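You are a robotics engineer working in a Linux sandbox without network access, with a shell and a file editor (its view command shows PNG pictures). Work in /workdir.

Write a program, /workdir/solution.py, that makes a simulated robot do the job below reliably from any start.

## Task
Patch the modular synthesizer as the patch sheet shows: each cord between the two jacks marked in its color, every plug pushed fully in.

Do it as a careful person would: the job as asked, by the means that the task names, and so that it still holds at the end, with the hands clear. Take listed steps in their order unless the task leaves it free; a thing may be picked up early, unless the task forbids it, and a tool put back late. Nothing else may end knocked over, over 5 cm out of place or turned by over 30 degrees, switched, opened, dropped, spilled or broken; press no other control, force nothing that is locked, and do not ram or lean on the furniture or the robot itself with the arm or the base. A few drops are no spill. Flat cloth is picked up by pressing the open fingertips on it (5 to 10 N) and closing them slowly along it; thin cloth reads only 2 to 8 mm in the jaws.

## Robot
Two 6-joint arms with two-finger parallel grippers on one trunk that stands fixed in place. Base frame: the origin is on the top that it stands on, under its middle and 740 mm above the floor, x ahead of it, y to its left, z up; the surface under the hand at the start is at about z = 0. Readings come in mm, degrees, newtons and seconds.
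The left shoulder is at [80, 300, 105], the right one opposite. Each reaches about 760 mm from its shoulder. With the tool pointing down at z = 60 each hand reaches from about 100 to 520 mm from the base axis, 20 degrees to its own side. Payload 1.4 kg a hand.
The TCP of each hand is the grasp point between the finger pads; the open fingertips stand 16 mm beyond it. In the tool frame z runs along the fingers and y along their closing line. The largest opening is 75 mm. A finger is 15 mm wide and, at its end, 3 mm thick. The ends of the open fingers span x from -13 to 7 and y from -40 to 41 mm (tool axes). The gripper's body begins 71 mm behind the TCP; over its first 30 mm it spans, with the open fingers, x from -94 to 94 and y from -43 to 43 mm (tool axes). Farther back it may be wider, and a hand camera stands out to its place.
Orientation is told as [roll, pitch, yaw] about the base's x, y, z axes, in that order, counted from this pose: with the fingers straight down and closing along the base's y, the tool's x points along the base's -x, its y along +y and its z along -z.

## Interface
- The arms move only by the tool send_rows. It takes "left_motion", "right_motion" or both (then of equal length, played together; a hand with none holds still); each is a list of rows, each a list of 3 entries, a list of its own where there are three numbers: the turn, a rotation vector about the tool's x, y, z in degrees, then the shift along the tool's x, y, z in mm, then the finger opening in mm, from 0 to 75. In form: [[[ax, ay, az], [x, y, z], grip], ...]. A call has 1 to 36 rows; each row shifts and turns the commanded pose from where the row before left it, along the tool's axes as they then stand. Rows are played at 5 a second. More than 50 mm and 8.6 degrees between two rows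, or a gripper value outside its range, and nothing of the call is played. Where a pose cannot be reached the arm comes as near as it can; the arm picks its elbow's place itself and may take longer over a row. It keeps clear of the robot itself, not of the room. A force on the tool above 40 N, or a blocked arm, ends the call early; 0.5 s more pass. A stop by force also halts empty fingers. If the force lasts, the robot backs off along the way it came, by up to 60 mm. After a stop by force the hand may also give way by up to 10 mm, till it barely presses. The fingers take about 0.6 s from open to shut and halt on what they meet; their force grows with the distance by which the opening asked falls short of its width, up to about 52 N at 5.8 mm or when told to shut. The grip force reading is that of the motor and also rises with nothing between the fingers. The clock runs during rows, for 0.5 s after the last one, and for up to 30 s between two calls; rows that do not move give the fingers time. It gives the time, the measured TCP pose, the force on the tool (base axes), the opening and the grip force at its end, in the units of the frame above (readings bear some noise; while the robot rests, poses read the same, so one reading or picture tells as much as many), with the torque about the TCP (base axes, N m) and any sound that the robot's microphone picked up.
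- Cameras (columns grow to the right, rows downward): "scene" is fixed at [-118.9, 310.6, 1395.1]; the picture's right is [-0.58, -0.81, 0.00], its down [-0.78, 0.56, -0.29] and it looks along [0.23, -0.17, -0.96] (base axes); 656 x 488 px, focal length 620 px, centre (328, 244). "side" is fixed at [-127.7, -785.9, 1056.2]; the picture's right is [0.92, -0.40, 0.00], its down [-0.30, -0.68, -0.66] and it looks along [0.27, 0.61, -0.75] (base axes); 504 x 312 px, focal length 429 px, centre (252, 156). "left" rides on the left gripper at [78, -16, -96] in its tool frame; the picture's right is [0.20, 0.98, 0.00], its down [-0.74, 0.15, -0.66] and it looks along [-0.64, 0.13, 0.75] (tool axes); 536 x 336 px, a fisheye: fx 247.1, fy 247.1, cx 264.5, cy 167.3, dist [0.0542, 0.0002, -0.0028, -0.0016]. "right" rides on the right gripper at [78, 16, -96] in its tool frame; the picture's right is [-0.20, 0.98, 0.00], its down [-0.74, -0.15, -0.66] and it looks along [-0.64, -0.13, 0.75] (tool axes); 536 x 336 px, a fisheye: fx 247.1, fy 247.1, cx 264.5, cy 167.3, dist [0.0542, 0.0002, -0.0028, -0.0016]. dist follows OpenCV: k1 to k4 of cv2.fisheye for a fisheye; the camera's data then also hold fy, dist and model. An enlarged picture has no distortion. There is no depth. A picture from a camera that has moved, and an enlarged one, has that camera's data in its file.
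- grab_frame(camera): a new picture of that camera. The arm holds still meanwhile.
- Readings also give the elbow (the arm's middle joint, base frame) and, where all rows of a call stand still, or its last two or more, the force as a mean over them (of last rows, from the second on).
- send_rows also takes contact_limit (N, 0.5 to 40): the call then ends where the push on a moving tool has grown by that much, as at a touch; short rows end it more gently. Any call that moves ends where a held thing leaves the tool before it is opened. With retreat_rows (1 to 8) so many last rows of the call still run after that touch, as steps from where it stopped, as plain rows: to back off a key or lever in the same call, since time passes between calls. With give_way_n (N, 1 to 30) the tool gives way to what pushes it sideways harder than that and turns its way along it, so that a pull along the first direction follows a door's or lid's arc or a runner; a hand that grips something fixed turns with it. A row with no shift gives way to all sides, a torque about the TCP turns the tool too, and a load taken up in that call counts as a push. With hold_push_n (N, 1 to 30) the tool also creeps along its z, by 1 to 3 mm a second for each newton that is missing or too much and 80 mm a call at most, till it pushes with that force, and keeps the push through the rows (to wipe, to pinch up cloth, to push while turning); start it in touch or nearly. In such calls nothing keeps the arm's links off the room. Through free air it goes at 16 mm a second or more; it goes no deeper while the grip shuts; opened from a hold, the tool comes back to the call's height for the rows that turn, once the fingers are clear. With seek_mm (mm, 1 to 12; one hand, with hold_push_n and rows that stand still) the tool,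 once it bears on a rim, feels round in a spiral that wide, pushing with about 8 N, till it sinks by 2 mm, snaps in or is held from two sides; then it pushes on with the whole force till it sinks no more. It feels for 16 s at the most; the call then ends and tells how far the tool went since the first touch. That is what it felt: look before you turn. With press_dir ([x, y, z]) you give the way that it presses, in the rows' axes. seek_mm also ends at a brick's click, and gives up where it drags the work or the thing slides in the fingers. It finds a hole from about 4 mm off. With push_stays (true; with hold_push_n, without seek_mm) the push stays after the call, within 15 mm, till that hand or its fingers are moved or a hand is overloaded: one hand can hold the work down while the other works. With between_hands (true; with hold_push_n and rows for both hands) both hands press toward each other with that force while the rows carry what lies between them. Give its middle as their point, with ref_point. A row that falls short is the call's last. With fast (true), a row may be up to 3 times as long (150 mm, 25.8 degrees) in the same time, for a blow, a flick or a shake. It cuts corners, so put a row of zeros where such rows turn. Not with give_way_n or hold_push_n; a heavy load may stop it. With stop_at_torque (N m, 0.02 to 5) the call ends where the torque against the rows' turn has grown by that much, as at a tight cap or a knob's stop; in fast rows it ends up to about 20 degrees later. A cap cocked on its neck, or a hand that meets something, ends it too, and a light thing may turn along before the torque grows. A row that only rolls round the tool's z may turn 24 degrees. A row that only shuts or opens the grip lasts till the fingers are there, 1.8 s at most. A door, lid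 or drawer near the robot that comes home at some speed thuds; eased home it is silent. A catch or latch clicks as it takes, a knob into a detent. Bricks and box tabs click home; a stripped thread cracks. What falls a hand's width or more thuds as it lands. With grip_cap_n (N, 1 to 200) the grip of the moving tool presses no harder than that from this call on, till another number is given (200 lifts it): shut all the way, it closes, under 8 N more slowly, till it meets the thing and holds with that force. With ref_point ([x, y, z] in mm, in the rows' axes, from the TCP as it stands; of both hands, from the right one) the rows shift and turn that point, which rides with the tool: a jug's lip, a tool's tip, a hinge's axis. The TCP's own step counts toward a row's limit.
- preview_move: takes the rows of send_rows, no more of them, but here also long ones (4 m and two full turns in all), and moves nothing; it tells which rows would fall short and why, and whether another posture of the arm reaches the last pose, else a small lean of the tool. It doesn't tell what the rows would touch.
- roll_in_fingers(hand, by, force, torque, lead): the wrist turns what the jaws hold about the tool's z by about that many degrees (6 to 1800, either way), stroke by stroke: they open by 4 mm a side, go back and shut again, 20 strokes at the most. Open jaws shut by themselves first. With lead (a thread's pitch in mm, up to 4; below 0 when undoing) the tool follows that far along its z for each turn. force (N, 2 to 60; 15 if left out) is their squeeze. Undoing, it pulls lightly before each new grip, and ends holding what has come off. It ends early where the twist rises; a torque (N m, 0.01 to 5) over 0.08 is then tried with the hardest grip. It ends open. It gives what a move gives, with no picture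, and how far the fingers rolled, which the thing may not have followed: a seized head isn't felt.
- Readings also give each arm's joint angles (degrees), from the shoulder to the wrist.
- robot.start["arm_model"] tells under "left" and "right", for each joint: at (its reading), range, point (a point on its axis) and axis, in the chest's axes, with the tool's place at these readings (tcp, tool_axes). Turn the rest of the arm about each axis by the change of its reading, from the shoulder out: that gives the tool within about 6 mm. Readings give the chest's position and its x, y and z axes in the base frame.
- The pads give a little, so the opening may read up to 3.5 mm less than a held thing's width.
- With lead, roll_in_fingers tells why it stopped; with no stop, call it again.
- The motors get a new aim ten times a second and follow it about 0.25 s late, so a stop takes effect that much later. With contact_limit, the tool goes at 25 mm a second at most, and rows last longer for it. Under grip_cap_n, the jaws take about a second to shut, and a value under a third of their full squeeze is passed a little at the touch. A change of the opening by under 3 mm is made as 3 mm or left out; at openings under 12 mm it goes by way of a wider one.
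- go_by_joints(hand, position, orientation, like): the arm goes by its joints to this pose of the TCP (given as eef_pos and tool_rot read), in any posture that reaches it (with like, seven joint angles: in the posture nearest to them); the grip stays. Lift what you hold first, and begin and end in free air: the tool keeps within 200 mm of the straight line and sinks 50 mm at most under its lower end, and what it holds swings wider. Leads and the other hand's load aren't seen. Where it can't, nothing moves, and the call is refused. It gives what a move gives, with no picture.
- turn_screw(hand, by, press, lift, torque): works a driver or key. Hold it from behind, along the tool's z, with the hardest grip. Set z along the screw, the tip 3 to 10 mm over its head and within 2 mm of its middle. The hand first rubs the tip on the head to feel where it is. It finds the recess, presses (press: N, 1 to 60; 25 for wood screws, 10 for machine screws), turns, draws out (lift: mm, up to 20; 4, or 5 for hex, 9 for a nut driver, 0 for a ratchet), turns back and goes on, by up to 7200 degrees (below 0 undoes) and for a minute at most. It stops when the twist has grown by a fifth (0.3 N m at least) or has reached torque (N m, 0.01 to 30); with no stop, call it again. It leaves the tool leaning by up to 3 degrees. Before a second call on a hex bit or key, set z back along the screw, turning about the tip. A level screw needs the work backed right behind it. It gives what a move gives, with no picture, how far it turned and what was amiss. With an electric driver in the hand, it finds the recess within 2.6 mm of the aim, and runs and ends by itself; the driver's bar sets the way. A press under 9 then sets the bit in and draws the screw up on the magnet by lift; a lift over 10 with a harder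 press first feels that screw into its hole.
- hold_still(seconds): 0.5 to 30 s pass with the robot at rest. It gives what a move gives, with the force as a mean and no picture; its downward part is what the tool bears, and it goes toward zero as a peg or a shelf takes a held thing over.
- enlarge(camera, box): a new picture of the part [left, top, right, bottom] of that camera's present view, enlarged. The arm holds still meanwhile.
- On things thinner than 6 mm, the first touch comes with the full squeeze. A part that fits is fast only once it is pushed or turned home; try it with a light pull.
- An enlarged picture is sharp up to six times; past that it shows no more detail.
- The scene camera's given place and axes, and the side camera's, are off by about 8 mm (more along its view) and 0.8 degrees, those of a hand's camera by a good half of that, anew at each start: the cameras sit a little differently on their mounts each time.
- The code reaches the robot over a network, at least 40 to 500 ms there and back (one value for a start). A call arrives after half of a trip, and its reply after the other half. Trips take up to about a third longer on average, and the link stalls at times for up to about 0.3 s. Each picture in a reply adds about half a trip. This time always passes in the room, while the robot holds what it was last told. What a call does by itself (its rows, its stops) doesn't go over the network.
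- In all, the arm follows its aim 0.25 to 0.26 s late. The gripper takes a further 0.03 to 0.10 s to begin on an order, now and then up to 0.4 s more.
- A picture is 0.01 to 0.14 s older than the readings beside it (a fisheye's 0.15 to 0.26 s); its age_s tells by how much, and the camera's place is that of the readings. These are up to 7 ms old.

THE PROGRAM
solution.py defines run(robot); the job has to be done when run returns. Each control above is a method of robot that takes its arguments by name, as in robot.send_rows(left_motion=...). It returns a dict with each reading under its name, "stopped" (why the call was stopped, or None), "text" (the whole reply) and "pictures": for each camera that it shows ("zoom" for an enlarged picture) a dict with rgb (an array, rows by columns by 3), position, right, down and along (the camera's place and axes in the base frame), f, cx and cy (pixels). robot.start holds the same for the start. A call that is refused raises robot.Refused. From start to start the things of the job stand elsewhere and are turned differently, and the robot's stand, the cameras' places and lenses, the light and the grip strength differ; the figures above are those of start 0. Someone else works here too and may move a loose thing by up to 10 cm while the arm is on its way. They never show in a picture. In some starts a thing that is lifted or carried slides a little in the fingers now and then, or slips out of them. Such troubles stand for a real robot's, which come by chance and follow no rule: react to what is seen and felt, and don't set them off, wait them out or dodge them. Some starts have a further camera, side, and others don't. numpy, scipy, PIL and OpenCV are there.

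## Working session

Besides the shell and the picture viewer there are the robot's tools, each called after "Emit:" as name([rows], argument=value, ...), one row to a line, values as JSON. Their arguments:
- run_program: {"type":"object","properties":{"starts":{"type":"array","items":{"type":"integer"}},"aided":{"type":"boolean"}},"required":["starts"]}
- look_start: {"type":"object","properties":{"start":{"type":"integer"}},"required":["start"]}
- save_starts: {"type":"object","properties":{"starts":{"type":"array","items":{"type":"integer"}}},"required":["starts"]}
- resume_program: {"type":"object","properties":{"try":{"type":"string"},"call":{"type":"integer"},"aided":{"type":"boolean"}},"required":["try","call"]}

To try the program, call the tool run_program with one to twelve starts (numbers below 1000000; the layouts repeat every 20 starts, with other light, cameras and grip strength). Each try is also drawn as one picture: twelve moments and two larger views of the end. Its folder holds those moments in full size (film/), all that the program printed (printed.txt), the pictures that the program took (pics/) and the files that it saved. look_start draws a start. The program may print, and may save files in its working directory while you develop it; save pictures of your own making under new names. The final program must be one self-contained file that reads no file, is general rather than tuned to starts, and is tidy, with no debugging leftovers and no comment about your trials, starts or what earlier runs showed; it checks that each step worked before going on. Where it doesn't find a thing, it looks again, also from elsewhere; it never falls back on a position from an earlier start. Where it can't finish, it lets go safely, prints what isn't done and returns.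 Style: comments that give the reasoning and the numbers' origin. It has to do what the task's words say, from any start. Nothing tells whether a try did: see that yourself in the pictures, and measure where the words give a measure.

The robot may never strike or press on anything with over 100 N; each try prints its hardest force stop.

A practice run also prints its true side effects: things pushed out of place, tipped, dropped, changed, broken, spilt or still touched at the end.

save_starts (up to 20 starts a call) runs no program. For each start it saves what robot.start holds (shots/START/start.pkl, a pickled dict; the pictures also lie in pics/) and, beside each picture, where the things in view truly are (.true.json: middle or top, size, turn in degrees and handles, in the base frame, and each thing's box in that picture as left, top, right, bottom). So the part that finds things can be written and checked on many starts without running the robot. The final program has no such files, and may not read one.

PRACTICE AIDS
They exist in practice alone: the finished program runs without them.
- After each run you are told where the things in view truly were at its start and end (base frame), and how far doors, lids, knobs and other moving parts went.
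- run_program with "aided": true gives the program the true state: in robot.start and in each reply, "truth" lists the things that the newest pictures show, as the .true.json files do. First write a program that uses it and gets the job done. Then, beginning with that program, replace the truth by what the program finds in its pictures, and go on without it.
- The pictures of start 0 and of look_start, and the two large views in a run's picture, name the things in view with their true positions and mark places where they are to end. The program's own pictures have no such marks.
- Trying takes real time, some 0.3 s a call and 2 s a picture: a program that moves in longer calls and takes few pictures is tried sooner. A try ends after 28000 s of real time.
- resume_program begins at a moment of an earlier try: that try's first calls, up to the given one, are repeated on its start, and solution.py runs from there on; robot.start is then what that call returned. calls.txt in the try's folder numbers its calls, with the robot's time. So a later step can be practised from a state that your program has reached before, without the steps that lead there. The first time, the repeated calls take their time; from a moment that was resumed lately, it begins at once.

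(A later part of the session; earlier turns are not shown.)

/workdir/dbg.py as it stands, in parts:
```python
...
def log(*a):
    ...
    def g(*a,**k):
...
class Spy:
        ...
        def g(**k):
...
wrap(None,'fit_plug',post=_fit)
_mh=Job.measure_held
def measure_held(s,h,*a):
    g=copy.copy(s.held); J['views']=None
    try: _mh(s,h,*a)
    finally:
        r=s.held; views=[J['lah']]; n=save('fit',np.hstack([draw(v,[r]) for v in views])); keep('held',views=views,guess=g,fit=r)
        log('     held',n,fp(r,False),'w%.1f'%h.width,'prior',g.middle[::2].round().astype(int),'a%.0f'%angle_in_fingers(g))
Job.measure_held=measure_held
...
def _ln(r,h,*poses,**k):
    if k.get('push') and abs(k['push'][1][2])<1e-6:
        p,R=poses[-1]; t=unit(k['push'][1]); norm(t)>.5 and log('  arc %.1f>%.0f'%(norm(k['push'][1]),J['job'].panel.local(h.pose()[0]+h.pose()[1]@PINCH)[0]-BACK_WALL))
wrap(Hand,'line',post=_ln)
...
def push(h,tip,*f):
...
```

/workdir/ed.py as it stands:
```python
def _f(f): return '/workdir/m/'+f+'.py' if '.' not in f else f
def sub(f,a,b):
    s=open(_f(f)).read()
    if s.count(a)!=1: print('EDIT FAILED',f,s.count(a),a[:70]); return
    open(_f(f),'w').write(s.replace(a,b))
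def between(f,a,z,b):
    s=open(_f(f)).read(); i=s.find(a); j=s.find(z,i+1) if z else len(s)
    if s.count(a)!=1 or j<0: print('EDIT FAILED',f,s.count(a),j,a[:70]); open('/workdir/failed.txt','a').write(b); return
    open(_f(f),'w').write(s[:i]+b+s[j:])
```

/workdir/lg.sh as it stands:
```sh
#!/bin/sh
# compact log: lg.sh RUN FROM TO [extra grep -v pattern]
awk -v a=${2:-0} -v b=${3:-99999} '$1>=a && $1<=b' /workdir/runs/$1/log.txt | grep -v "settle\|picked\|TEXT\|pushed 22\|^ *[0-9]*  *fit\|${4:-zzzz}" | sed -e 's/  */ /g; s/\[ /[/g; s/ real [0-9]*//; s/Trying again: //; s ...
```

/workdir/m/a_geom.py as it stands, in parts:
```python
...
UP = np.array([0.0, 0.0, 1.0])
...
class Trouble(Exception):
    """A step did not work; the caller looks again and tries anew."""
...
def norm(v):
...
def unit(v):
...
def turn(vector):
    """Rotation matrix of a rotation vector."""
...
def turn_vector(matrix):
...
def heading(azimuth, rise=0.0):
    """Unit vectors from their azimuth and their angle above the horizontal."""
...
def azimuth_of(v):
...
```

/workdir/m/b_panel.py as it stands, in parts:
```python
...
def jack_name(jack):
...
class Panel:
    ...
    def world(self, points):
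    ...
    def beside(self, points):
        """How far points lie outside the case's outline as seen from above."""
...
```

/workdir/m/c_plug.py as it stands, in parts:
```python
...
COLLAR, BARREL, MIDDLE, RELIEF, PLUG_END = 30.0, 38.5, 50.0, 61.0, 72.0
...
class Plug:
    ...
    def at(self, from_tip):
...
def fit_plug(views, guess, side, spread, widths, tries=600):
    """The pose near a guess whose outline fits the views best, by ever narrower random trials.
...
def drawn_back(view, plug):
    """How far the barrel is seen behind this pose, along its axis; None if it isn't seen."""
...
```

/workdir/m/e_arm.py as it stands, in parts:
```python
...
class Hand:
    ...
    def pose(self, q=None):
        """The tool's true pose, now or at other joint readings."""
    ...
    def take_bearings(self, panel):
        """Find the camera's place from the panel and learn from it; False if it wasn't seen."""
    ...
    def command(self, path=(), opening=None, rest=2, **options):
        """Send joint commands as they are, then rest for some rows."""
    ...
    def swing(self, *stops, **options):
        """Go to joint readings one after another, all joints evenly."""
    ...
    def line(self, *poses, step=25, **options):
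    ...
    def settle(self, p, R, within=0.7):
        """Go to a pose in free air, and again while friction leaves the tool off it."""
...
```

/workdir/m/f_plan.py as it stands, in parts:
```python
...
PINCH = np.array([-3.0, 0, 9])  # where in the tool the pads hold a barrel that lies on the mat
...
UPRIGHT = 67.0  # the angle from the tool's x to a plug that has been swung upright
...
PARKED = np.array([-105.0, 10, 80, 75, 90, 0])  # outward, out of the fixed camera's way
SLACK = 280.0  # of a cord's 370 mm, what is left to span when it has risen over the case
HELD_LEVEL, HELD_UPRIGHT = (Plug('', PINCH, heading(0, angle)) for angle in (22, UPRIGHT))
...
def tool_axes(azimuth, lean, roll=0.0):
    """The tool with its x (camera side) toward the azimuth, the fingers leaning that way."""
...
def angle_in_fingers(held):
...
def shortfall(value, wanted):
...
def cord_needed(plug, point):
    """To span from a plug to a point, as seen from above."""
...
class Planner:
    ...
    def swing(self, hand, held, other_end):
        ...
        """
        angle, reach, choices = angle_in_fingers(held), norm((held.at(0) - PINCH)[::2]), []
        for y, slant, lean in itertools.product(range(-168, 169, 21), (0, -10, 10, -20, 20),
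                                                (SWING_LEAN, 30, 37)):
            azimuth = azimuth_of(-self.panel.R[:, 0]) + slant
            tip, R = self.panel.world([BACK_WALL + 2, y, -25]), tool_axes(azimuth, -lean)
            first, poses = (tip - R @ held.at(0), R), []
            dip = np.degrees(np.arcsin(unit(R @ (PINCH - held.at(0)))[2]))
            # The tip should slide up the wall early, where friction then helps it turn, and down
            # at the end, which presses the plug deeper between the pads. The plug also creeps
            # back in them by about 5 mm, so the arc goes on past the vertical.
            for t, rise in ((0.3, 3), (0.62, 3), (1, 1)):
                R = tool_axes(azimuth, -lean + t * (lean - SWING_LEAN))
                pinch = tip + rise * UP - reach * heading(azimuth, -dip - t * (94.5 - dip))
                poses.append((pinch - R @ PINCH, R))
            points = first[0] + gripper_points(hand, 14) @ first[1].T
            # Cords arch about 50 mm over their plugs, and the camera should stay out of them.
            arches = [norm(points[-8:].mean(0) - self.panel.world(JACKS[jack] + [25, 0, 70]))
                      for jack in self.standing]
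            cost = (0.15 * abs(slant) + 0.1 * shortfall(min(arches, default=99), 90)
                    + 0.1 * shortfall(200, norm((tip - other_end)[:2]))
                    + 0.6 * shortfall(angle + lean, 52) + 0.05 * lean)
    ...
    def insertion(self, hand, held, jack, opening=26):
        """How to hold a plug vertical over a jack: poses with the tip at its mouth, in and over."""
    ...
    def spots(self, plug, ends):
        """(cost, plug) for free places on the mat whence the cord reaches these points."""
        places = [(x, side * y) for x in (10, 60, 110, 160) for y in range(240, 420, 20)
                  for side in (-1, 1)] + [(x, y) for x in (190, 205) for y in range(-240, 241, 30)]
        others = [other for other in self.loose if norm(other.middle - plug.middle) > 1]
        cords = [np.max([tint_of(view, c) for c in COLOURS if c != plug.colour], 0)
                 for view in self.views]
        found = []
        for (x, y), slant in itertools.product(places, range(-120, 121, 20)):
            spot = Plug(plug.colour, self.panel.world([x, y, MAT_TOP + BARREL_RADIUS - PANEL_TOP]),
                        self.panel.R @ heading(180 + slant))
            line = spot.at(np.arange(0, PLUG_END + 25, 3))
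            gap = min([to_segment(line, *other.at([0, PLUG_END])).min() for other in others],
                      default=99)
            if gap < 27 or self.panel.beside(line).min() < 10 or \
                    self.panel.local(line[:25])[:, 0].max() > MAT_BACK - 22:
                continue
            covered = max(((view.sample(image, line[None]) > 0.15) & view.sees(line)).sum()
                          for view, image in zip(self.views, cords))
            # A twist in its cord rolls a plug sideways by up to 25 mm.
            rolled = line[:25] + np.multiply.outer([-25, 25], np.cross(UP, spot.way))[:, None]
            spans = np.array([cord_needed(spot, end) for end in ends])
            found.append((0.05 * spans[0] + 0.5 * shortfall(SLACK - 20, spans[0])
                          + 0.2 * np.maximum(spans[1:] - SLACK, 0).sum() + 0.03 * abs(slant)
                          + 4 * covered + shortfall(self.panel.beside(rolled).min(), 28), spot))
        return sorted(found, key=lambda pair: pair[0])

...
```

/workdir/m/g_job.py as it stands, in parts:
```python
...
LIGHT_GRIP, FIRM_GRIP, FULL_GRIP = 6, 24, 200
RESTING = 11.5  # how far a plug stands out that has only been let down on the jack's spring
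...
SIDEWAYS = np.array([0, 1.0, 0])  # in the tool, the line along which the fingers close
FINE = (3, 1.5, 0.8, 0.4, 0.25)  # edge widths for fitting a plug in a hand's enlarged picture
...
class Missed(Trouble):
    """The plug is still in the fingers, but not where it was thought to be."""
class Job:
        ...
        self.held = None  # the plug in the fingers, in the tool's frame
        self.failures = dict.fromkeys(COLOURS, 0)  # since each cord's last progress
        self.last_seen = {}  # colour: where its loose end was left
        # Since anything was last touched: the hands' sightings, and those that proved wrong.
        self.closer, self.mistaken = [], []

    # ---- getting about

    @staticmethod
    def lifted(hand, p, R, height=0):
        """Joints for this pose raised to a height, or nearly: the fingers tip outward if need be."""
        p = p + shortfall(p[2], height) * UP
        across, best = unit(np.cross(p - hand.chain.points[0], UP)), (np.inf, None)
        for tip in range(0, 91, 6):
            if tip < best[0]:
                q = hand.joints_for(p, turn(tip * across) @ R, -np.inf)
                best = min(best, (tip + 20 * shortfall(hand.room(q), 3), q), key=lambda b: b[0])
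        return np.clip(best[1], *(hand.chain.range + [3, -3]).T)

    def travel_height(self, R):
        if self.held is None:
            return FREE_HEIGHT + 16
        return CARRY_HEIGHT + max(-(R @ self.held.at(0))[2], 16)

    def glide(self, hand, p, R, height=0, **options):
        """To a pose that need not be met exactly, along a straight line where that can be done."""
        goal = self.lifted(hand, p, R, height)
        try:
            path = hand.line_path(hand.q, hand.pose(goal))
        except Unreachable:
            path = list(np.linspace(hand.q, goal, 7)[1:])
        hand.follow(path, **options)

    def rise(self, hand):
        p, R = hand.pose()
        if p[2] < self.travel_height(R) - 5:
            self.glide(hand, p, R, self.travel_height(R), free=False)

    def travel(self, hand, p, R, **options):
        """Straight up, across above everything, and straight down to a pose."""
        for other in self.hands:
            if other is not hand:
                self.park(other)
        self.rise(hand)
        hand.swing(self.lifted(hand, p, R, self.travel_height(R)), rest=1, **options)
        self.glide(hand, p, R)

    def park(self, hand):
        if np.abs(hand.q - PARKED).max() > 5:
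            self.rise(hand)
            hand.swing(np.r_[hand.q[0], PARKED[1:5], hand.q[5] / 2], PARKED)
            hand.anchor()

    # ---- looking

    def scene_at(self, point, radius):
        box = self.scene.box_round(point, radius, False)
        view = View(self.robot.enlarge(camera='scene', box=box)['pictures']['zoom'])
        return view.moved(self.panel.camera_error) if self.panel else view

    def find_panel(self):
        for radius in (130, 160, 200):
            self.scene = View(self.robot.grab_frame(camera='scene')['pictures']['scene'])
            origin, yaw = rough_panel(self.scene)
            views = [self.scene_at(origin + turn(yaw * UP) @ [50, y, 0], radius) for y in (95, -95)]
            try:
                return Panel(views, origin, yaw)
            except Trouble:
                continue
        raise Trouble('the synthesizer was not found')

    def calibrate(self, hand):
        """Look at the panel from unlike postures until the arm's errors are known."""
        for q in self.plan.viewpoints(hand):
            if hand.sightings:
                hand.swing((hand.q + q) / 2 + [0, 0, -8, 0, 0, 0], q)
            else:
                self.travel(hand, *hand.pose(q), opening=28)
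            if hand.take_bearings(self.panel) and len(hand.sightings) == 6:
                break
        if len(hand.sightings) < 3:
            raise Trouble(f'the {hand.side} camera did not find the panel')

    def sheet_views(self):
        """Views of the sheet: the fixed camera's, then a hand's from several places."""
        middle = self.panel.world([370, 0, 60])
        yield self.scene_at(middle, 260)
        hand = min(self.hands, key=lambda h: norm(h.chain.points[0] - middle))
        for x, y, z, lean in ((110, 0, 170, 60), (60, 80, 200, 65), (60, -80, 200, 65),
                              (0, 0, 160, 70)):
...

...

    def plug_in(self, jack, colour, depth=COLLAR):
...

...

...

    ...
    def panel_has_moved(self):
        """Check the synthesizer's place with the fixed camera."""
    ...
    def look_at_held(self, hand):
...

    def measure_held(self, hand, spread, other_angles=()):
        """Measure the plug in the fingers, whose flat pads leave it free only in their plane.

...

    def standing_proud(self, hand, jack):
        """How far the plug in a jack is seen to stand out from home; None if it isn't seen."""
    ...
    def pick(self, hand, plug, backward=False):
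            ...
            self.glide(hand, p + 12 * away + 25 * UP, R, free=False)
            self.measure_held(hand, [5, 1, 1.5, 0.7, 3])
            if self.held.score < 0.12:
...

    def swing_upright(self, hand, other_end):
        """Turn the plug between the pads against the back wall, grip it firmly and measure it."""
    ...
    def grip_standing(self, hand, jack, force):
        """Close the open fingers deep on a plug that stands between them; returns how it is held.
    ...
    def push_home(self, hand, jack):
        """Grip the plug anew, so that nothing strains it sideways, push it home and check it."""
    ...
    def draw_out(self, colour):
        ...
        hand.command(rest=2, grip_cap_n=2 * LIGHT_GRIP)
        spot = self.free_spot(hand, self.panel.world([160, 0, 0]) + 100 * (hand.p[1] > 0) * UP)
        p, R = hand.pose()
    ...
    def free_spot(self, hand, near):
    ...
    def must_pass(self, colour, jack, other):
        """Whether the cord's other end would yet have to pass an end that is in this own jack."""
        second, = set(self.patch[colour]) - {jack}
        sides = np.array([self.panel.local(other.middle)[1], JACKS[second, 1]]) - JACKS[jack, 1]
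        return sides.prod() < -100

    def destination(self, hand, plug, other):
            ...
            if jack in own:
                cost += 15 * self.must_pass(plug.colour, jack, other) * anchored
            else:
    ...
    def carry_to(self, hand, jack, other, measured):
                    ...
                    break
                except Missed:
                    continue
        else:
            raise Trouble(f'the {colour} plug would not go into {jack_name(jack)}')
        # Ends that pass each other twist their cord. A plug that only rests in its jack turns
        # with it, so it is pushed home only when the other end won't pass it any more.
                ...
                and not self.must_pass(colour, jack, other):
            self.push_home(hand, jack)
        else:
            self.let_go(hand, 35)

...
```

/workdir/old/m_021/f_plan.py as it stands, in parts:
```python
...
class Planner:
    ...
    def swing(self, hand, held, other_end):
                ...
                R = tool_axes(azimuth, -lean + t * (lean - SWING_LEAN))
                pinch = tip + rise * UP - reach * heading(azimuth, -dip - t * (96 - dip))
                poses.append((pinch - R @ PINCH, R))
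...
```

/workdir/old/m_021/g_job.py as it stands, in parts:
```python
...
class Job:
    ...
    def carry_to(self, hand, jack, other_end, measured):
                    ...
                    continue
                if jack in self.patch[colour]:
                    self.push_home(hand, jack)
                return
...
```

```bash
cd /workdir; cat > e1.py <<'E'
from ed import *
between('g_job','    def measure_held(self','    def standing_proud(','''    def measure_held(self, hand, *angles):
        """Measure the plug in the fingers, whose flat pads leave it free only in their plane.

        It is looked for near the given angles, or else near the one that it should have. Seen
        from its side, it hardly shows its angle, so then that is kept unless it is plainly wrong.
        """
        views, held = [self.look_at_held(hand)], self.held
        if not 11 < hand.width < 15:
            raise Trouble(f'the {held.colour} plug is not in the fingers as it should be')
        fits = [fit_plug(views, Plug(held.colour, held.middle * [1, 0, 1], heading(0, angle)),
                         SIDEWAYS, [5, 1, 4, 0.7, 8], FINE)
                for angle in angles or [angle_in_fingers(held)]]
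        self.held = max(fits, key=lambda fit: fit.score)
        if not angles and self.held.way @ held.way > np.cos(np.radians(11)):
            self.held = fit_plug(views, held, SIDEWAYS, [5, 1, 1.5, 0.7, 3], FINE)

''')
sub('g_job',"self.measure_held(hand, [5, 1, 1.5, 0.7, 3])","self.measure_held(hand)")
between('g_job','    def swing_upright(self','    @staticmethod\n    def push(','''    @staticmethod
    def push_along(hand, arc, toward):
        """Take the pinch along an arc about the plug's tip, which bears on the wall.

        Turning the plug takes 1 to 4 N, and each newton bends the soft wrist by 5.5 mm. So the
        push is found step by step. The hand rises only as far as it has truly come forward, or
        it would draw the plug out of the pads.
        """
        pinches = np.array([p + R @ PINCH for p, R in arc])
        stations, spin, force = pinches @ toward, turn_vector(arc[-1][1] @ arc[0][1].T), 1.5
        for _ in range(16):
            p, R = hand.pose()
            now = (p + R @ PINCH) @ toward
            if now > stations[-1] - 2.5:
                return
            goal = min(max(now, stations[0]) + 7, stations[-1])
            pinch = pinches[0] + (goal - stations[0]) * toward
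            pinch[2] = np.interp(goal - 3, stations, pinches[:, 2])
            R = turn(spin * np.interp(goal, stations[[0, -1]], [0, 1])) @ arc[0][1]
            hand.line((pinch - R @ PINCH, R), step=4, free=False, push=(PINCH, force * toward))
            lag = (pinch - R @ PINCH - hand.pose()[0]) @ toward
            force += np.clip(0.18 * lag, -0.7, min(0.7, 5.5 - force))

    def swing_upright(self, hand, other_end):
        """Turn the plug between the pads against the back wall, grip it firmly and measure it."""
        choice = self.plan.swing(hand, self.held, other_end)
        if choice is None:
            raise Trouble('the back wall is out of reach')
        *arc, clear = choice.poses
        (p, R), toward = arc[0], unit(clear[1][:, 0] * [1, 1, 0])
        if angle_in_fingers(self.held) < UPRIGHT - 6:
            self.travel(hand, p - 14 * toward + 32 * UP, R)
            hand.line((p - 14 * toward, R), step=8, grip_cap_n=LIGHT_GRIP)
            hand.settle(p - 3 * toward, R, 1.5)
            self.push_along(hand, arc, toward)
            hand.line(clear, free=False)
            self.held.middle = self.held.middle + [-4, 0, 2]  # it creeps so while it turns
        else:
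            self.travel(hand, *clear)
        hand.command(rest=4, grip_cap_n=FIRM_GRIP)
        self.glide(hand, clear[0] + 20 * UP, clear[1])  # here the plain mat is behind the plug
        self.measure_held(hand, UPRIGHT, 58, 40, 15, 85)

    def enter(self, hand, jack):
        """Set the upright plug into a jack as far as it goes without force; open the fingers."""
        choice = self.plan.insertion(hand, self.held, jack)
        if choice is None:
            raise Trouble(f'{jack_name(jack)} is out of reach')
        p, R = choice.poses[0]
        self.travel(hand, p + 16 * UP, R)
        hand.command(rest=2, grip_cap_n=FULL_GRIP)
        if not hand.take_bearings(self.panel) and self.panel_has_moved():
            raise Missed('the synthesizer has moved')
        slid = drawn_back(self.look_at_held(hand), self.held) or 0
        if abs(slid) > 3:
            raise Missed('the plug has slid in the fingers')
        self.held.middle, p = self.held.at(MIDDLE + slid), p - slid * UP
        ahead, aside = unit(R[:, 0] * [1, 1, 0]), R[:, 1]
        if len(self.plan.standing) > 1:
            # Sweep cords away from the jack with the shaft, or the collar would clamp them.
            circle = heading(azimuth_of(ahead) + np.arange(0, 361, 45))
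            hand.line((p + 3 * UP, R), *[(p + 2.5 * UP + 17 * way, R) for way in circle],
                      (p + 5 * UP, R), step=15, free=False, rest=0)
        # The camera judges least well how far the tip is from it, so try that way first.
        for shift in (0, 2.5 * ahead, -2.5 * ahead, 2.5 * aside, -2.5 * aside, 5 * ahead,
                      -5 * ahead):
            hand.settle(p + shift + 4 * UP, R)
            hand.line((p + shift - 15 * UP, R), step=5, free=False)
            if hand.pose()[0][2] < p[2] - 6:
                self.push(hand, self.held.at(0), [4, 8, 11, 14])
                depth = p[2] - hand.pose()[0][2]
                if abs(depth - COLLAR + RESTING) < 3:
                    break
                # At another depth than that of the jack's spring, the plug may have given way.
                slid = drawn_back(self.look_at_held(hand), self.held)
                if slid is not None and abs(slid) > 3:
                    raise Missed('the plug has given way in the fingers')
                if depth > 12:
                    break
            hand.line((p + shift + 6 * UP, R), step=8, free=False)
        else:
            raise Missed(f'the plug did not enter {jack_name(jack)}')
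        self.plan.standing[jack] = self.plug_in(jack, self.held.colour, min(depth, COLLAR - RESTING))
        self.held = None
        hand.command(opening=26, rest=4)
        if depth < 15:  # it went in aslant and jammed; gripped anew, it stands in line with the jack
            self.push(hand, self.grip_standing(hand, jack, FULL_GRIP).at(0), [4, 8, 11, 14])
            hand.command(opening=26, rest=4)
            self.standing_proud(hand, jack)

''')
sub('g_job','''                except Missed:
                    continue
''','''                except Missed:
                    hand.command(rest=1, grip_cap_n=FIRM_GRIP)
''')
between('g_job','        # Ends that pass each other twist their cord. A plug','            self.push_home(hand, jack)\n        else:\n            self.let_go','        if jack in self.patch[colour]:\n')
sub('g_job','''        """Whether the cord's other end would yet have to pass an end that is in this own jack."""''','''        """Whether the cord's other end would yet have to pass an end that is in this own jack.

        Each such pass twists the cord, and two of them kink it.
        """''')
sub('g_job',"cost += 15 * self.must_pass","cost += 30 * self.must_pass")
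sub('g_job',"spot = self.free_spot(hand, self.panel.world([160, 0, 0]) + 100 * (hand.p[1] > 0) * UP)",
 "spot = self.free_spot(hand, self.panel.world([60, 300 * np.sign(hand.chain.points[0, 1]), 0]))")
sub('f_plan',"SLACK = 280.0  # of a cord's 370 mm, what is left to span when it has risen over the case","SLACK = 315.0  # of a cord's 370 mm, what is left to span while one end is carried over the case")
sub('f_plan',"0.5 * shortfall(SLACK - 20, spans[0])","0.5 * shortfall(SLACK - 55, spans[0])")
sub('f_plan',"""
                          + 0.2 * np.maximum(spans[1:] - SLACK, 0).sum() + 0.03 * abs(slant)""","""
                          + 0.03 * abs(slant)""")
between('f_plan',"            # The tip should slide up the wall early","                R = tool_axes(azimuth, -lean + t","""            # The tip should slide up the wall early, where friction then helps it turn, and down
            # at the end, which presses the plug deeper between the pads. The plug also creeps
            # back in them by about 5 mm, so the arc goes on past the vertical.
            for t, rise in ((0.3, 2), (0.62, 1), (1, -1)):
""")
sub('f_plan',"(94.5 - dip)","(96 - dip)")
E
python3 e1.py; grep -n "spans\|spots(" m/*.py; echo 'def VARIANT(s): pass' > var.py
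python3 - <<'E'
s=open('/workdir/dbg.py').read()
s=s.replace("'prior',g.middle[::2].round().astype(int),'a%.0f'%angle_in_fingers(g))","'a%.0f'%angle_in_fingers(g),tilt(h,r.colour) if a else '')")
s=s.replace("_mh=Job.measure_held","""def tilt(h,c):
    T=[t for t in (J.get('truth') or [[]])[-1] if t['name']==c+' patch plug' and norm(np.array(t['centre'])-h.pose()[0])<70]
    return 'T%s/%.0f'%([round(t.get('tilt',-1)) for t in T],np.degrees(np.arccos(-(h.pose()[1]@J['job'].held.way)[2])))
_mh=Job.measure_held""")
s=s.replace("log('  arc %.1f>%.0f'","log('  %.1f>%.0f'")
open('/workdir/dbg.py','w').write(s)
E
cat build.sh; cat t3.py | head -30
```

```text
m/f_plan.py:257:    def spots(self, plug, ends):
m/f_plan.py:278:            spans = np.array([cord_needed(spot, end) for end in ends])
m/f_plan.py:279:            found.append((0.05 * spans[0] + 0.5 * shortfall(SLACK - 55, spans[0])
m/g_job.py:533:        for _, spot in self.plan.spots(self.held, [near]):
m/g_job.py:600:        for cost, spot in self.plan.spots(plug, [other.at(PLUG_END)])[:200]:
#!/bin/sh
cd /workdir
if [ "$1" = final ]; then cat m/*.py > solution.py; else cat m/*.py dbg.py var.py > solution.py; fi
python3 -c "compile(open('solution.py').read(),'s','exec')"
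from lib import *
d=load('runs/013_start155/data.pkl')
class R:
    class Refused(Exception): pass
    def go_by_joints(s,**k): raise s.Refused()
    def preview_move(s,**k): return dict(text='')
for yc,x0 in((230,250),(230,262),(240,275),(180,275),(180,200)):
    r=R(); r.start=start(0); job=Job(r); pan=d['pan']; pan.o=np.array([x0,yc,61.]); pan.R=np.eye(3); job.panel=pan
    pl=Planner(pan,job.hands,pan.world(SHEET_DOTS+[350,0,-61]))
    h=job.hands[1]
    qs=pl.viewpoints(h); print(x0,yc,h.side,len(qs),*[str(np.r_[pan.local(h.pose(q)[0])[:2],q[[0,3,4,5]]].round().astype(int).tolist()).replace(' ','') for q in qs[:6]])
    s=pl.swing(h,HELD_LEVEL,pan.world([10,-300,0]))
    if s: print('  ',pan.local(s.poses[3][0]),'az',azimuth_of(s.poses[0][1][:,0])%360,'lean',np.degrees(np.arcsin(s.poses[0][1][2,0])),[h.joints_for(*p).round() for p in s.poses[::2]])
    else:
        print('  noswing')
        for sl in (0,20,30):
            Rm=tool_axes(180+sl,-23); print('   ',sl,h.chain.inverse(pan.world([BACK_WALL+2,-168,30]),Rm),h.chain.inverse(pan.world([BACK_WALL+2,-168,70]),Rm),h.chain.inverse(pan.world([BACK_WALL+35,-168,20]),Rm))
    print('   ins',[j for j in range(16) if pl.insertion(h,HELD_UPRIGHT,j)], 'left',[j for j in range(16) if pl.insertion(job.hands[0],HELD_UPRIGHT,j)])
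print(h.chain.range)
```

```bash
cd /workdir; cat > e1.py <<'E'
from ed import *
sub('f_plan','''    def spots(self, plug, ends):
        """(cost, plug) for free places on the mat whence the cord reaches these points."""''','''    def spots(self, plug, end):
        """(cost, plug) for free places on the mat that the cord reaches from its other end."""''')
between('f_plan','            spans = np.array([cord_needed','        return sorted(found, key=lambda pair: pair[0])','''            span = cord_needed(spot, end)
            found.append((0.05 * span + 0.5 * shortfall(SLACK - 55, span) + 0.03 * abs(slant)
                          + 4 * covered + shortfall(self.panel.beside(rolled).min(), 28), spot))
''')
sub('g_job','spots(self.held, [near])','spots(self.held, near)')
sub('g_job','spots(plug, [other.at(PLUG_END)])','spots(plug, other.at(PLUG_END))')
E
python3 e1.py; ./build.sh
```

```text
(no output)
```

Emit:
run_program(starts=[22,66], aided=true)

```text
start 22: the program ran to its end; ended at 3241 s after 2070 calls; force stops 0; side effects: none; picture: runs/023_start22/film.png
truly, at the start (base frame, mm): red patch cord middle [319.0, -152.0, 12.0]; red patch plug middle [192.0, -127.0, 16.0], turned -92.0 degrees; red patch plug middle [190.0, -167.0, 16.0], turned -92.0 degrees; yellow patch cord middle [339.0, 418.0, 12.0]; yellow patch plug middle [212.0, 442.0, 16.0], turned -92.0 degrees; yellow patch plug middle [211.0, 402.0, 16.0], turned -92.0 degrees; blue patch cord middle [345.0, 578.0, 12.0]; blue patch plug middle [218.0, 602.0, 16.0], turned -92.0 degrees; blue patch plug middle [216.0, 562.0, 16.0], turned -92.0 degrees; green patch cord middle [342.0, 498.0, 12.0]; green patch plug middle [215.0, 522.0, 16.0], turned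 -92.0 degrees; green patch plug middle [213.0, 482.0, 16.0], turned -92.0 degrees; orange patch cord middle [316.0, -232.0, 12.0]; orange patch plug middle [189.0, -207.0, 16.0], turned -92.0 degrees; orange patch plug middle [188.0, -247.0, 16.0], turned -92.0 degrees; purple patch cord middle [322.0, -72.0, 12.0]
truly, at the end (base frame, mm): red patch cord middle [263.0, 274.0, 86.0]; red patch plug middle [213.0, 332.0, 67.0], turned -88.0 degrees; red patch plug middle [256.0, 243.0, 67.0], turned 12.0 degrees; yellow patch cord middle [190.0, 183.0, 98.0]; yellow patch plug middle [253.0, 155.0, 67.0], turned 169.0 degrees; yellow patch plug middle [211.0, 288.0, 67.0], turned 178.0 degrees; blue patch cord middle [291.0, 164.0, 112.0]; blue patch plug middle [250.0, 67.0, 67.0], turned -45.0 degrees; blue patch plug middle [210.0, 244.0, 67.0], turned -30.0 degrees; green patch cord middle [247.0, 108.0, 90.0]; green patch plug middle [248.0, 23.0, 67.0], turned -141.0 degrees; green patch plug middle [207.0, 156.0, 67.0], turned -155.0 degrees; orange patch cord middle [287.0, 175.0, 103.0]; orange patch plug middle [205.0, 112.0, 67.0], turned -100.0 degrees; orange patch plug middle [254.0, 198.0, 67.0], turned -82.0 degrees; purple patch cord middle [265.0, 126.0, 128.0]

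start 66: the program ran to its end; ended at 2875 s after 1997 calls; force stops 0; side effects: none; picture: runs/023_start66/film.png
truly, at the start (base frame, mm): red patch cord middle [363.0, -241.0, 12.0]; red patch plug middle [235.0, -220.0, 16.0], turned -90.0 degrees; red patch plug middle [235.0, -260.0, 16.0], turned -90.0 degrees; yellow patch cord middle [366.0, 329.0, 12.0]; yellow patch plug middle [238.0, 350.0, 16.0], turned -90.0 degrees; yellow patch plug middle [238.0, 310.0, 16.0], turned -90.0 degrees; blue patch cord middle [367.0, 489.0, 12.0]; blue patch plug middle [239.0, 510.0, 16.0], turned -90.0 degrees; blue patch plug middle [239.0, 470.0, 16.0], turned -90.0 degrees; green patch cord middle [366.0, 410.0, 12.0]; green patch plug middle [238.0, 430.0, 16.0], turned -90.0 degrees; green patch plug middle [238.0, 390.0, 16.0], turned -90.0 degrees; orange patch cord middle [363.0, -321.0, 12.0]; orange patch plug middle [235.0, -300.0, 16.0], turned -90.0 degrees; orange patch plug middle [235.0, -340.0, 16.0], turned -90.0 degrees; purple patch cord middle [364.0, -161.0, 12.0]
truly, at the end (base frame, mm): red patch cord middle [244.0, 184.0, 86.0]; red patch plug middle [242.0, 239.0, 67.0], turned -25.0 degrees; red patch plug middle [288.0, 151.0, 67.0], turned 12.0 degrees; yellow patch cord middle [273.0, 100.0, 98.0]; yellow patch plug middle [287.0, 63.0, 67.0], turned -126.0 degrees; yellow patch plug middle [242.0, 195.0, 67.0], turned -85.0 degrees; blue patch cord middle [310.0, 62.0, 103.0]; blue patch plug middle [287.0, -25.0, 67.0], turned -66.0 degrees; blue patch plug middle [242.0, 151.0, 67.0], turned -79.0 degrees; green patch cord middle [293.0, 15.0, 103.0]; green patch plug middle [287.0, -69.0, 67.0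], turned -165.0 degrees; green patch plug middle [241.0, 63.0, 67.0], turned -105.0 degrees; orange patch cord middle [255.0, 95.0, 98.0]; orange patch plug middle [241.0, 19.0, 67.0], turned 8.0 degrees; orange patch plug middle [287.0, 107.0, 67.0], turned -15.0 degrees; purple patch cord middle [291.0, 64.0, 108.0]
```

```bash
cd /workdir; sh lg.sh 023_start22 | cut -c1-700
```

```text
 | cal [6, 6] [206.4 179 61 ]
123 SURVEY 1 12/12 r[8 -305 -45] az180 r1 z11 r[9 -346 -45] az184 r-11 z10 | pick r | held 4 [-5 10] -0,0 a32 s0.25 a30 | 1.5>22 | 1.6>14 | 1.2>8 | 1.6>1 | 1.5>-1 | held 5 [-11 18] -1,1 a64 s0.28 a32 T[1]/3 | enter 15 | back -1.25 6 | p14 n2 5.6 | back 0.25 7 | p14 n2 5.9 | back 0.25 8 | p14 n2 5.6 | back 0.25 9 | p14 n2 5.5 | back 0.0 10 | p14 n2 6.0 | back 0.25 11 | p14 n2 5.6 | back 0.0 12 | p14 n2 22.6 | back 0.25 13 | in az 221
276 SURVEY 14 11/11 r[89 -306 -45] az265 r-14 z12 | pick r | held 17 [-5 8] -1,-0 a31 s0.25 a27 | 1.5>11 | 0.8>2 | 0.3>-3 | held 18 [-8 5] -1,-1 a2 s0.28 a31 T[78]/65 | 1.5>34 | 1.8>19 | 1.1>17 | 1.8>6 | 1.1>3 | 1.8>-13 | held 19 [-2 8] -1,-0 a26 s0.18 a2 T[1]/42 | 1.5>16 | 0.8>5 | 0.1>-1 | held 20 [-8 6] -2,0 a67 s0.20 a26 T[1]/1 | enter 13 | back 0.5 21 | p14 n2 14.5 | back 0.0 22 | in az 190
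454 SURVEY 23 10/10 | reach 15 | back 11.75 24 | took l [-3 6] -0,-1 a67 s0.00 az 180 | enter 0 | back 0.0 25 | p14 n2 16.6 | in az 120 | p33.5 n3 29.4 snap | back -0.5 26 | SEATED 0
538 SURVEY 27 10/10 | reach 13 | back 11.25 28 | took l [-5 6] -0,-1 a67 s0.00 az 179 | enter 10 | back 1.75 29 | p14 n2 7.8 | back -0.25 30 | p14 n2 7.4 | back -0.25 31 | p14 n2 7.6 | back -0.25 32 | p14 n2 8.1 | back -0.25 33 | p14 n2 7.7 | back -0.25 34 | missed: the plug did not enter back jack 3 | held 35 [-9 10] 0,-0 a62 s0.26 a67 T[4]/5 | enter 10 | back -1.25 36 | p14 n2 19.5 | in az 220 | p33.5 n6 27.4 | back 3.5 37 | !! the plug is not home in back jack 3 38
729 SURVEY 39 10/10 | reach 10 | back 3.5 40 | took l [-5 6] -0,-1 a67 s0.00 az 198 | enter 10 | back 0.0 41 | p14 n2 16.7 | in az 199 | p33.5 n5 29.8 snap | back 0.25 42 | SEATED 10
809 SURVEY 43 10/10 y[8 224 -45] az177 r-3 z9 y[9 264 -45] az179 r-8 z9 | pick l | held 46 [-3 11] 0,1 a32 s0.28 a30 | 1.5>14 | 1.8>4 | 1.4>-1 | held 47 [-6 16] 1,0 a67 s0.24 a32 T[0]/1 | enter 1 | back 1.0 48 | p14 n2 18.4 | in az 110 | p33.5 n4 31.3 snap | back -0.25 49 | SEATED 1
930 SURVEY 50 9/9 y[91 233 -45] az154 r-14 z9 | pick l | held 53 [-4 8] 1,1 a21 s0.29 a25 | 1.5>24 | 2.0>20 | 2.5>16 | 3.0>11 | 3.5>7 | 4.0>3 | 4.5>-2 | held 54 [-12 14] 0,1 a55 s0.25 a21 T[12]/12 | 1.5>-4 | !! in row 1 (left hand): the held thing left the tool
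1012 SURVEY 56 9/9 y[193 -21 -45] az163 r2 z6 | pick l | held 59 [-5 10] 1,-1 a9 s0.22 a5 | 1.5>30 | 1.9>23 | 1.9>15 | 1.8>12 | 2.5>9 | 3.2>5 | 3.7>1 | 4.1>-4 | held 60 [-11 16] 1,0 a56 s0.26 a9 T[12]/12 | enter 12 | back 1.25 61 | p14 n2 12.1 | back 0.0 62 | p14 n2 12.7 | back 20.5 63 | in az 180 | p33.5 n6 10.3 | back 21.75 64 | !! the plug is not home in back jack 5 65
1166 SURVEY 66 8/8 | reach 12 | back 21.25 67 | p33.5 n6 9.1 | back 21.5 68 | !! the plug is not home in back jack 5 69
1216 SURVEY 70 8/8 | reach 12 | back 20.75 71 | took l [-3 5] 1,-0 a67 s0.00 az 181 | enter 12 | back 2.25 72 | p14 n2 6.6 | back 0.25 73 | p14 n2 6.9 | back 0.25 74 | p14 n2 7.0 | back 0.25 75 | p14 n2 7.3 | back 0.25 76 | p14 n2 7.1 | back 0.25 77 | p14 n2 7.7 | back 0.25 78 | missed: the plug did not enter back jack 5 | held 79 [-9 11] 1,-0 a61 s0.26 a67 T[5]/6 | enter 12 | back 0.0 80 | p14 n2 19.3 | in az 180 | p33.5 n7 31.8 snap | back 0.0 81 | SEATED 12
1403 SURVEY 82 8/8 g[9 305 -45] az180 r-9 z8 g[9 344 -44] az182 r-7 z8 | pick l | held 85 [-4 9] 1,-1 a31 s0.21 a31 | 1.5>14 | 0.8>7 | 0.7>3 | 1.2>-5 | held 86 [-6 11] 0,1 a76 s0.21 a31 T[7]/7 | enter 8 | back 0.5 87 | p14 n2 17.8 | in az 150
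1496 SURVEY 88 7/7 g[93 277 -45] az122 r-7 z9 | pick l | held 91 [-3 7] 1,-0 a8 s0.22 a10 | 1.5>35 | 2.1>26 | 1.7>20 | 1.9>13 | 1.9>6 | 2.0>1 | 2.3>-3 | held 92 [-10 15] 1,1 a63 s0.21 a8 T[3]/4 | enter 15 | back -0.25 93 | p14 n2 19.3 | in az 170 | p33.5 n4 30.9 snap | back -0.25 94 | SEATED 15
1611 SURVEY 95 6/6 | reach 8 | back 11.5 96 | !! the green plug in back jack 1 was not gripped 97
1687 SURVEY 98 6/6 | reach 8 | no bearings | back 10.25 99 | !! the green plug in back jack 1 was not gripped 100
1761 SURVEY 101 6/6 | reach 8 | no bearings | back 10.25 102 | took l [-2 5] -0,-1 a67 s0.00 az 238 | enter 4 | back 1.25 103 | p14 n2 16.5 | in az 179 | !! the green plug in front jack 5 was not gripped 104
1909 SURVEY 105 6/6 | reach 4 | back 12.25 106 | took l [-4 6] -1,1 a67 s0.00 az 180 | enter 4 | back -0.25 107 | p14 n2 17.5 | in az 180 | p33.5 n4 30.4 snap | back -0.5 108 | SEATED 4
2020 SURVEY 109 6/6 o[9 -426 -45] az180 r4 z9 o[9 -386 -45] az183 r-6 z8 | pick r | held 112 [-6 10] -0,-0 a30 s0.19 a30 | 1.5>6 | 0.8>-2 | held 113 [-10 16] -1,1 a65 s0.25 a30 T[2]/3 | enter 5 | back 0.0 114 | p14 n2 20.2 | in az 180 | p33.5 n6 29.9 | back 2.0 115 | !! the plug is not home in front jack 6 116
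2184 SURVEY 117 5/5 o[75 -281 -45] az275 r-16 z9 | pick r | held 120 [-3 8] -0,0 a18 s0.23 a19 | 1.5>22 | 1.1>18 | 1.6>14 | 2.1>7 | 2.2>-0 | 2.1>-4 | held 121 [-11 16] -1,1 a65 s0.25 a18 T[2]/3 | enter 14 | back -0.5 122 | p14 n2 21.3 | back 0.0 123 | in az 171
2327 SURVEY 124 4/4 | reach 14 | back 11.5 125 | took l [-4 5] -0,0 a67 s0.00 az 181 | enter 11 | back -1.0 126 | p14 n2 17.5 | in az 190 | p33.5 n3 30.3 snap | back -0.25 127 | SEATED 11
2406 SURVEY 128 4/4 | reach 5 | back 7.5 129 | p33.5 n3 24.3 snap | back 6.0 130 | SEATED 5
2476 SURVEY 131 4/4 b[9 425 -45] az178 r-4 z11 b[9 384 -45] az179 r-8 z10 | pick l | held 134 [-5 9] 1,-1 a31 s0.25 a29 | 1.5>16 | 0.8>4 | 0.1>0 | 0.7>-2 | held 135 [-7 12] 0,1 a70 s0.23 a31 T[2]/2 | enter 2 | back -1.75 136 | p14 n2 18.5 | in az 230 | p33.5 n4 31.3 snap | back -0.75 137 | SEATED 2
2593 SURVEY 138 3/3 b[92 284 -45] az79 r-8 z8 | pick l | held 141 [-1 8] 1,0 a13 s0.23 a11 | 1.5>31 | 1.7>21 | 1.2>13 | 1.1>10 | 1.7>5 | 2.0>2 | 2.7>-2 | held 142 [-2 10] 0,1 a76 s0.23 a13 T[9]/9 | enter 14 | back 0.0 143 | p14 n2 17.5 | in az 180 | p33.5 n3 30.3 snap | back -0.5 144 | SEATED 14
2708 SURVEY 145 2/2 p[8 -226 -45] az182 r-8 z9 p[9 -265 -45] az180 r-6 z7 | pick r | held 148 [-5 10] -1,-0 a31 s0.27 a30 | 1.5>13 | 1.7>3 | 1.3>-3 | held 149 [-10 18] -1,2 a65 s0.24 a31 T[]/2 | enter 6 | back 0.5 150 | p14 n2 5.2 | back -0.25 151 | p14 n2 5.3 | back 0.0 152 | p14 n2 22.0 | back -0.25 153 | in az 240 | p33.5 n3 31.7 snap | back -0.5 154 | SEATED 6
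2841 SURVEY 155 1/1 p[147 -179 -45] az273 r-8 z8 | !! a purple plug cannot be reached 156
2841 SURVEY 157 1/1 p[147 -179 -45] az273 r-7 z8 | !! a purple plug cannot be reached 158
2841 SURVEY 159 0/1 | close 160 p[148 -176 -45] az272 r-10 z11 | !! a purple plug cannot be reached 161
2885 SURVEY 162 0/1 | DRAW OUT purple | reach 6 | back 0.0 163 | heard pop | took l [-2 5] -0,0 a67 s0.00 az 170 | lay left p[60 300 -45] az180 r0
2942 SURVEY 164 2/2 p[73 261 -45] az98 r7 z10 p[31 273 -45] az193 r-4 z8 | pick l | held 167 [-1 9] 1,0 a-21 s0.21 a-21 | 1.5>49 | 2.1>45 | 2.7>39 | 3.0>35 | 3.4>25 | 2.9>15 | 2.3>8 | 2.4>2 | 2.5>-2 | held 168 [-5 14] -0,1 a67 s0.22 a-21 T[]/0 | enter 3 | back -0.25 169 | p14 n2 17.6 | in az 210 | p33.5 n3 30.1 snap | back -0.5 170 | SEATED 3
3059 SURVEY 171 1/1 p[17 259 -45] az128 r-8 z8 | pick l | held 174 [-3 9] 1,-0 a-2 s0.22 a-2 | 1.5>39 | 2.0>33 | 2.2>28 | 2.5>22 | 2.6>14 | 2.5>8 | 2.7>-1 | held 175 [-5 12] -0,0 a67 s0.21 a-2 T[]/0 | enter 6 | back 0.25 176 | p14 n2 16.9 | in az 170 | p33.5 n4 29.8 snap | back -0.5 177 | SEATED 6
3172 SURVEY 178 0/0 | inspect 0 | inspect 1 | inspect 2 | no bearings | back 0.0 179 | inspect 10 | back -0.25 180 | inspect 3 | back -0.25 181 | inspect 11 | back -1.0 182 | inspect 4 | back 1.0 183 | inspect 12 | back -0.5 184 | inspect 5 | back -0.25 185 | inspect 6 | back -0.5 186 | inspect 14 | back -0.5 187 | inspect 15 | back -0.25 188 | !! All cords are patched and all plugs are home 189 | END seated 12 previews 179
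```

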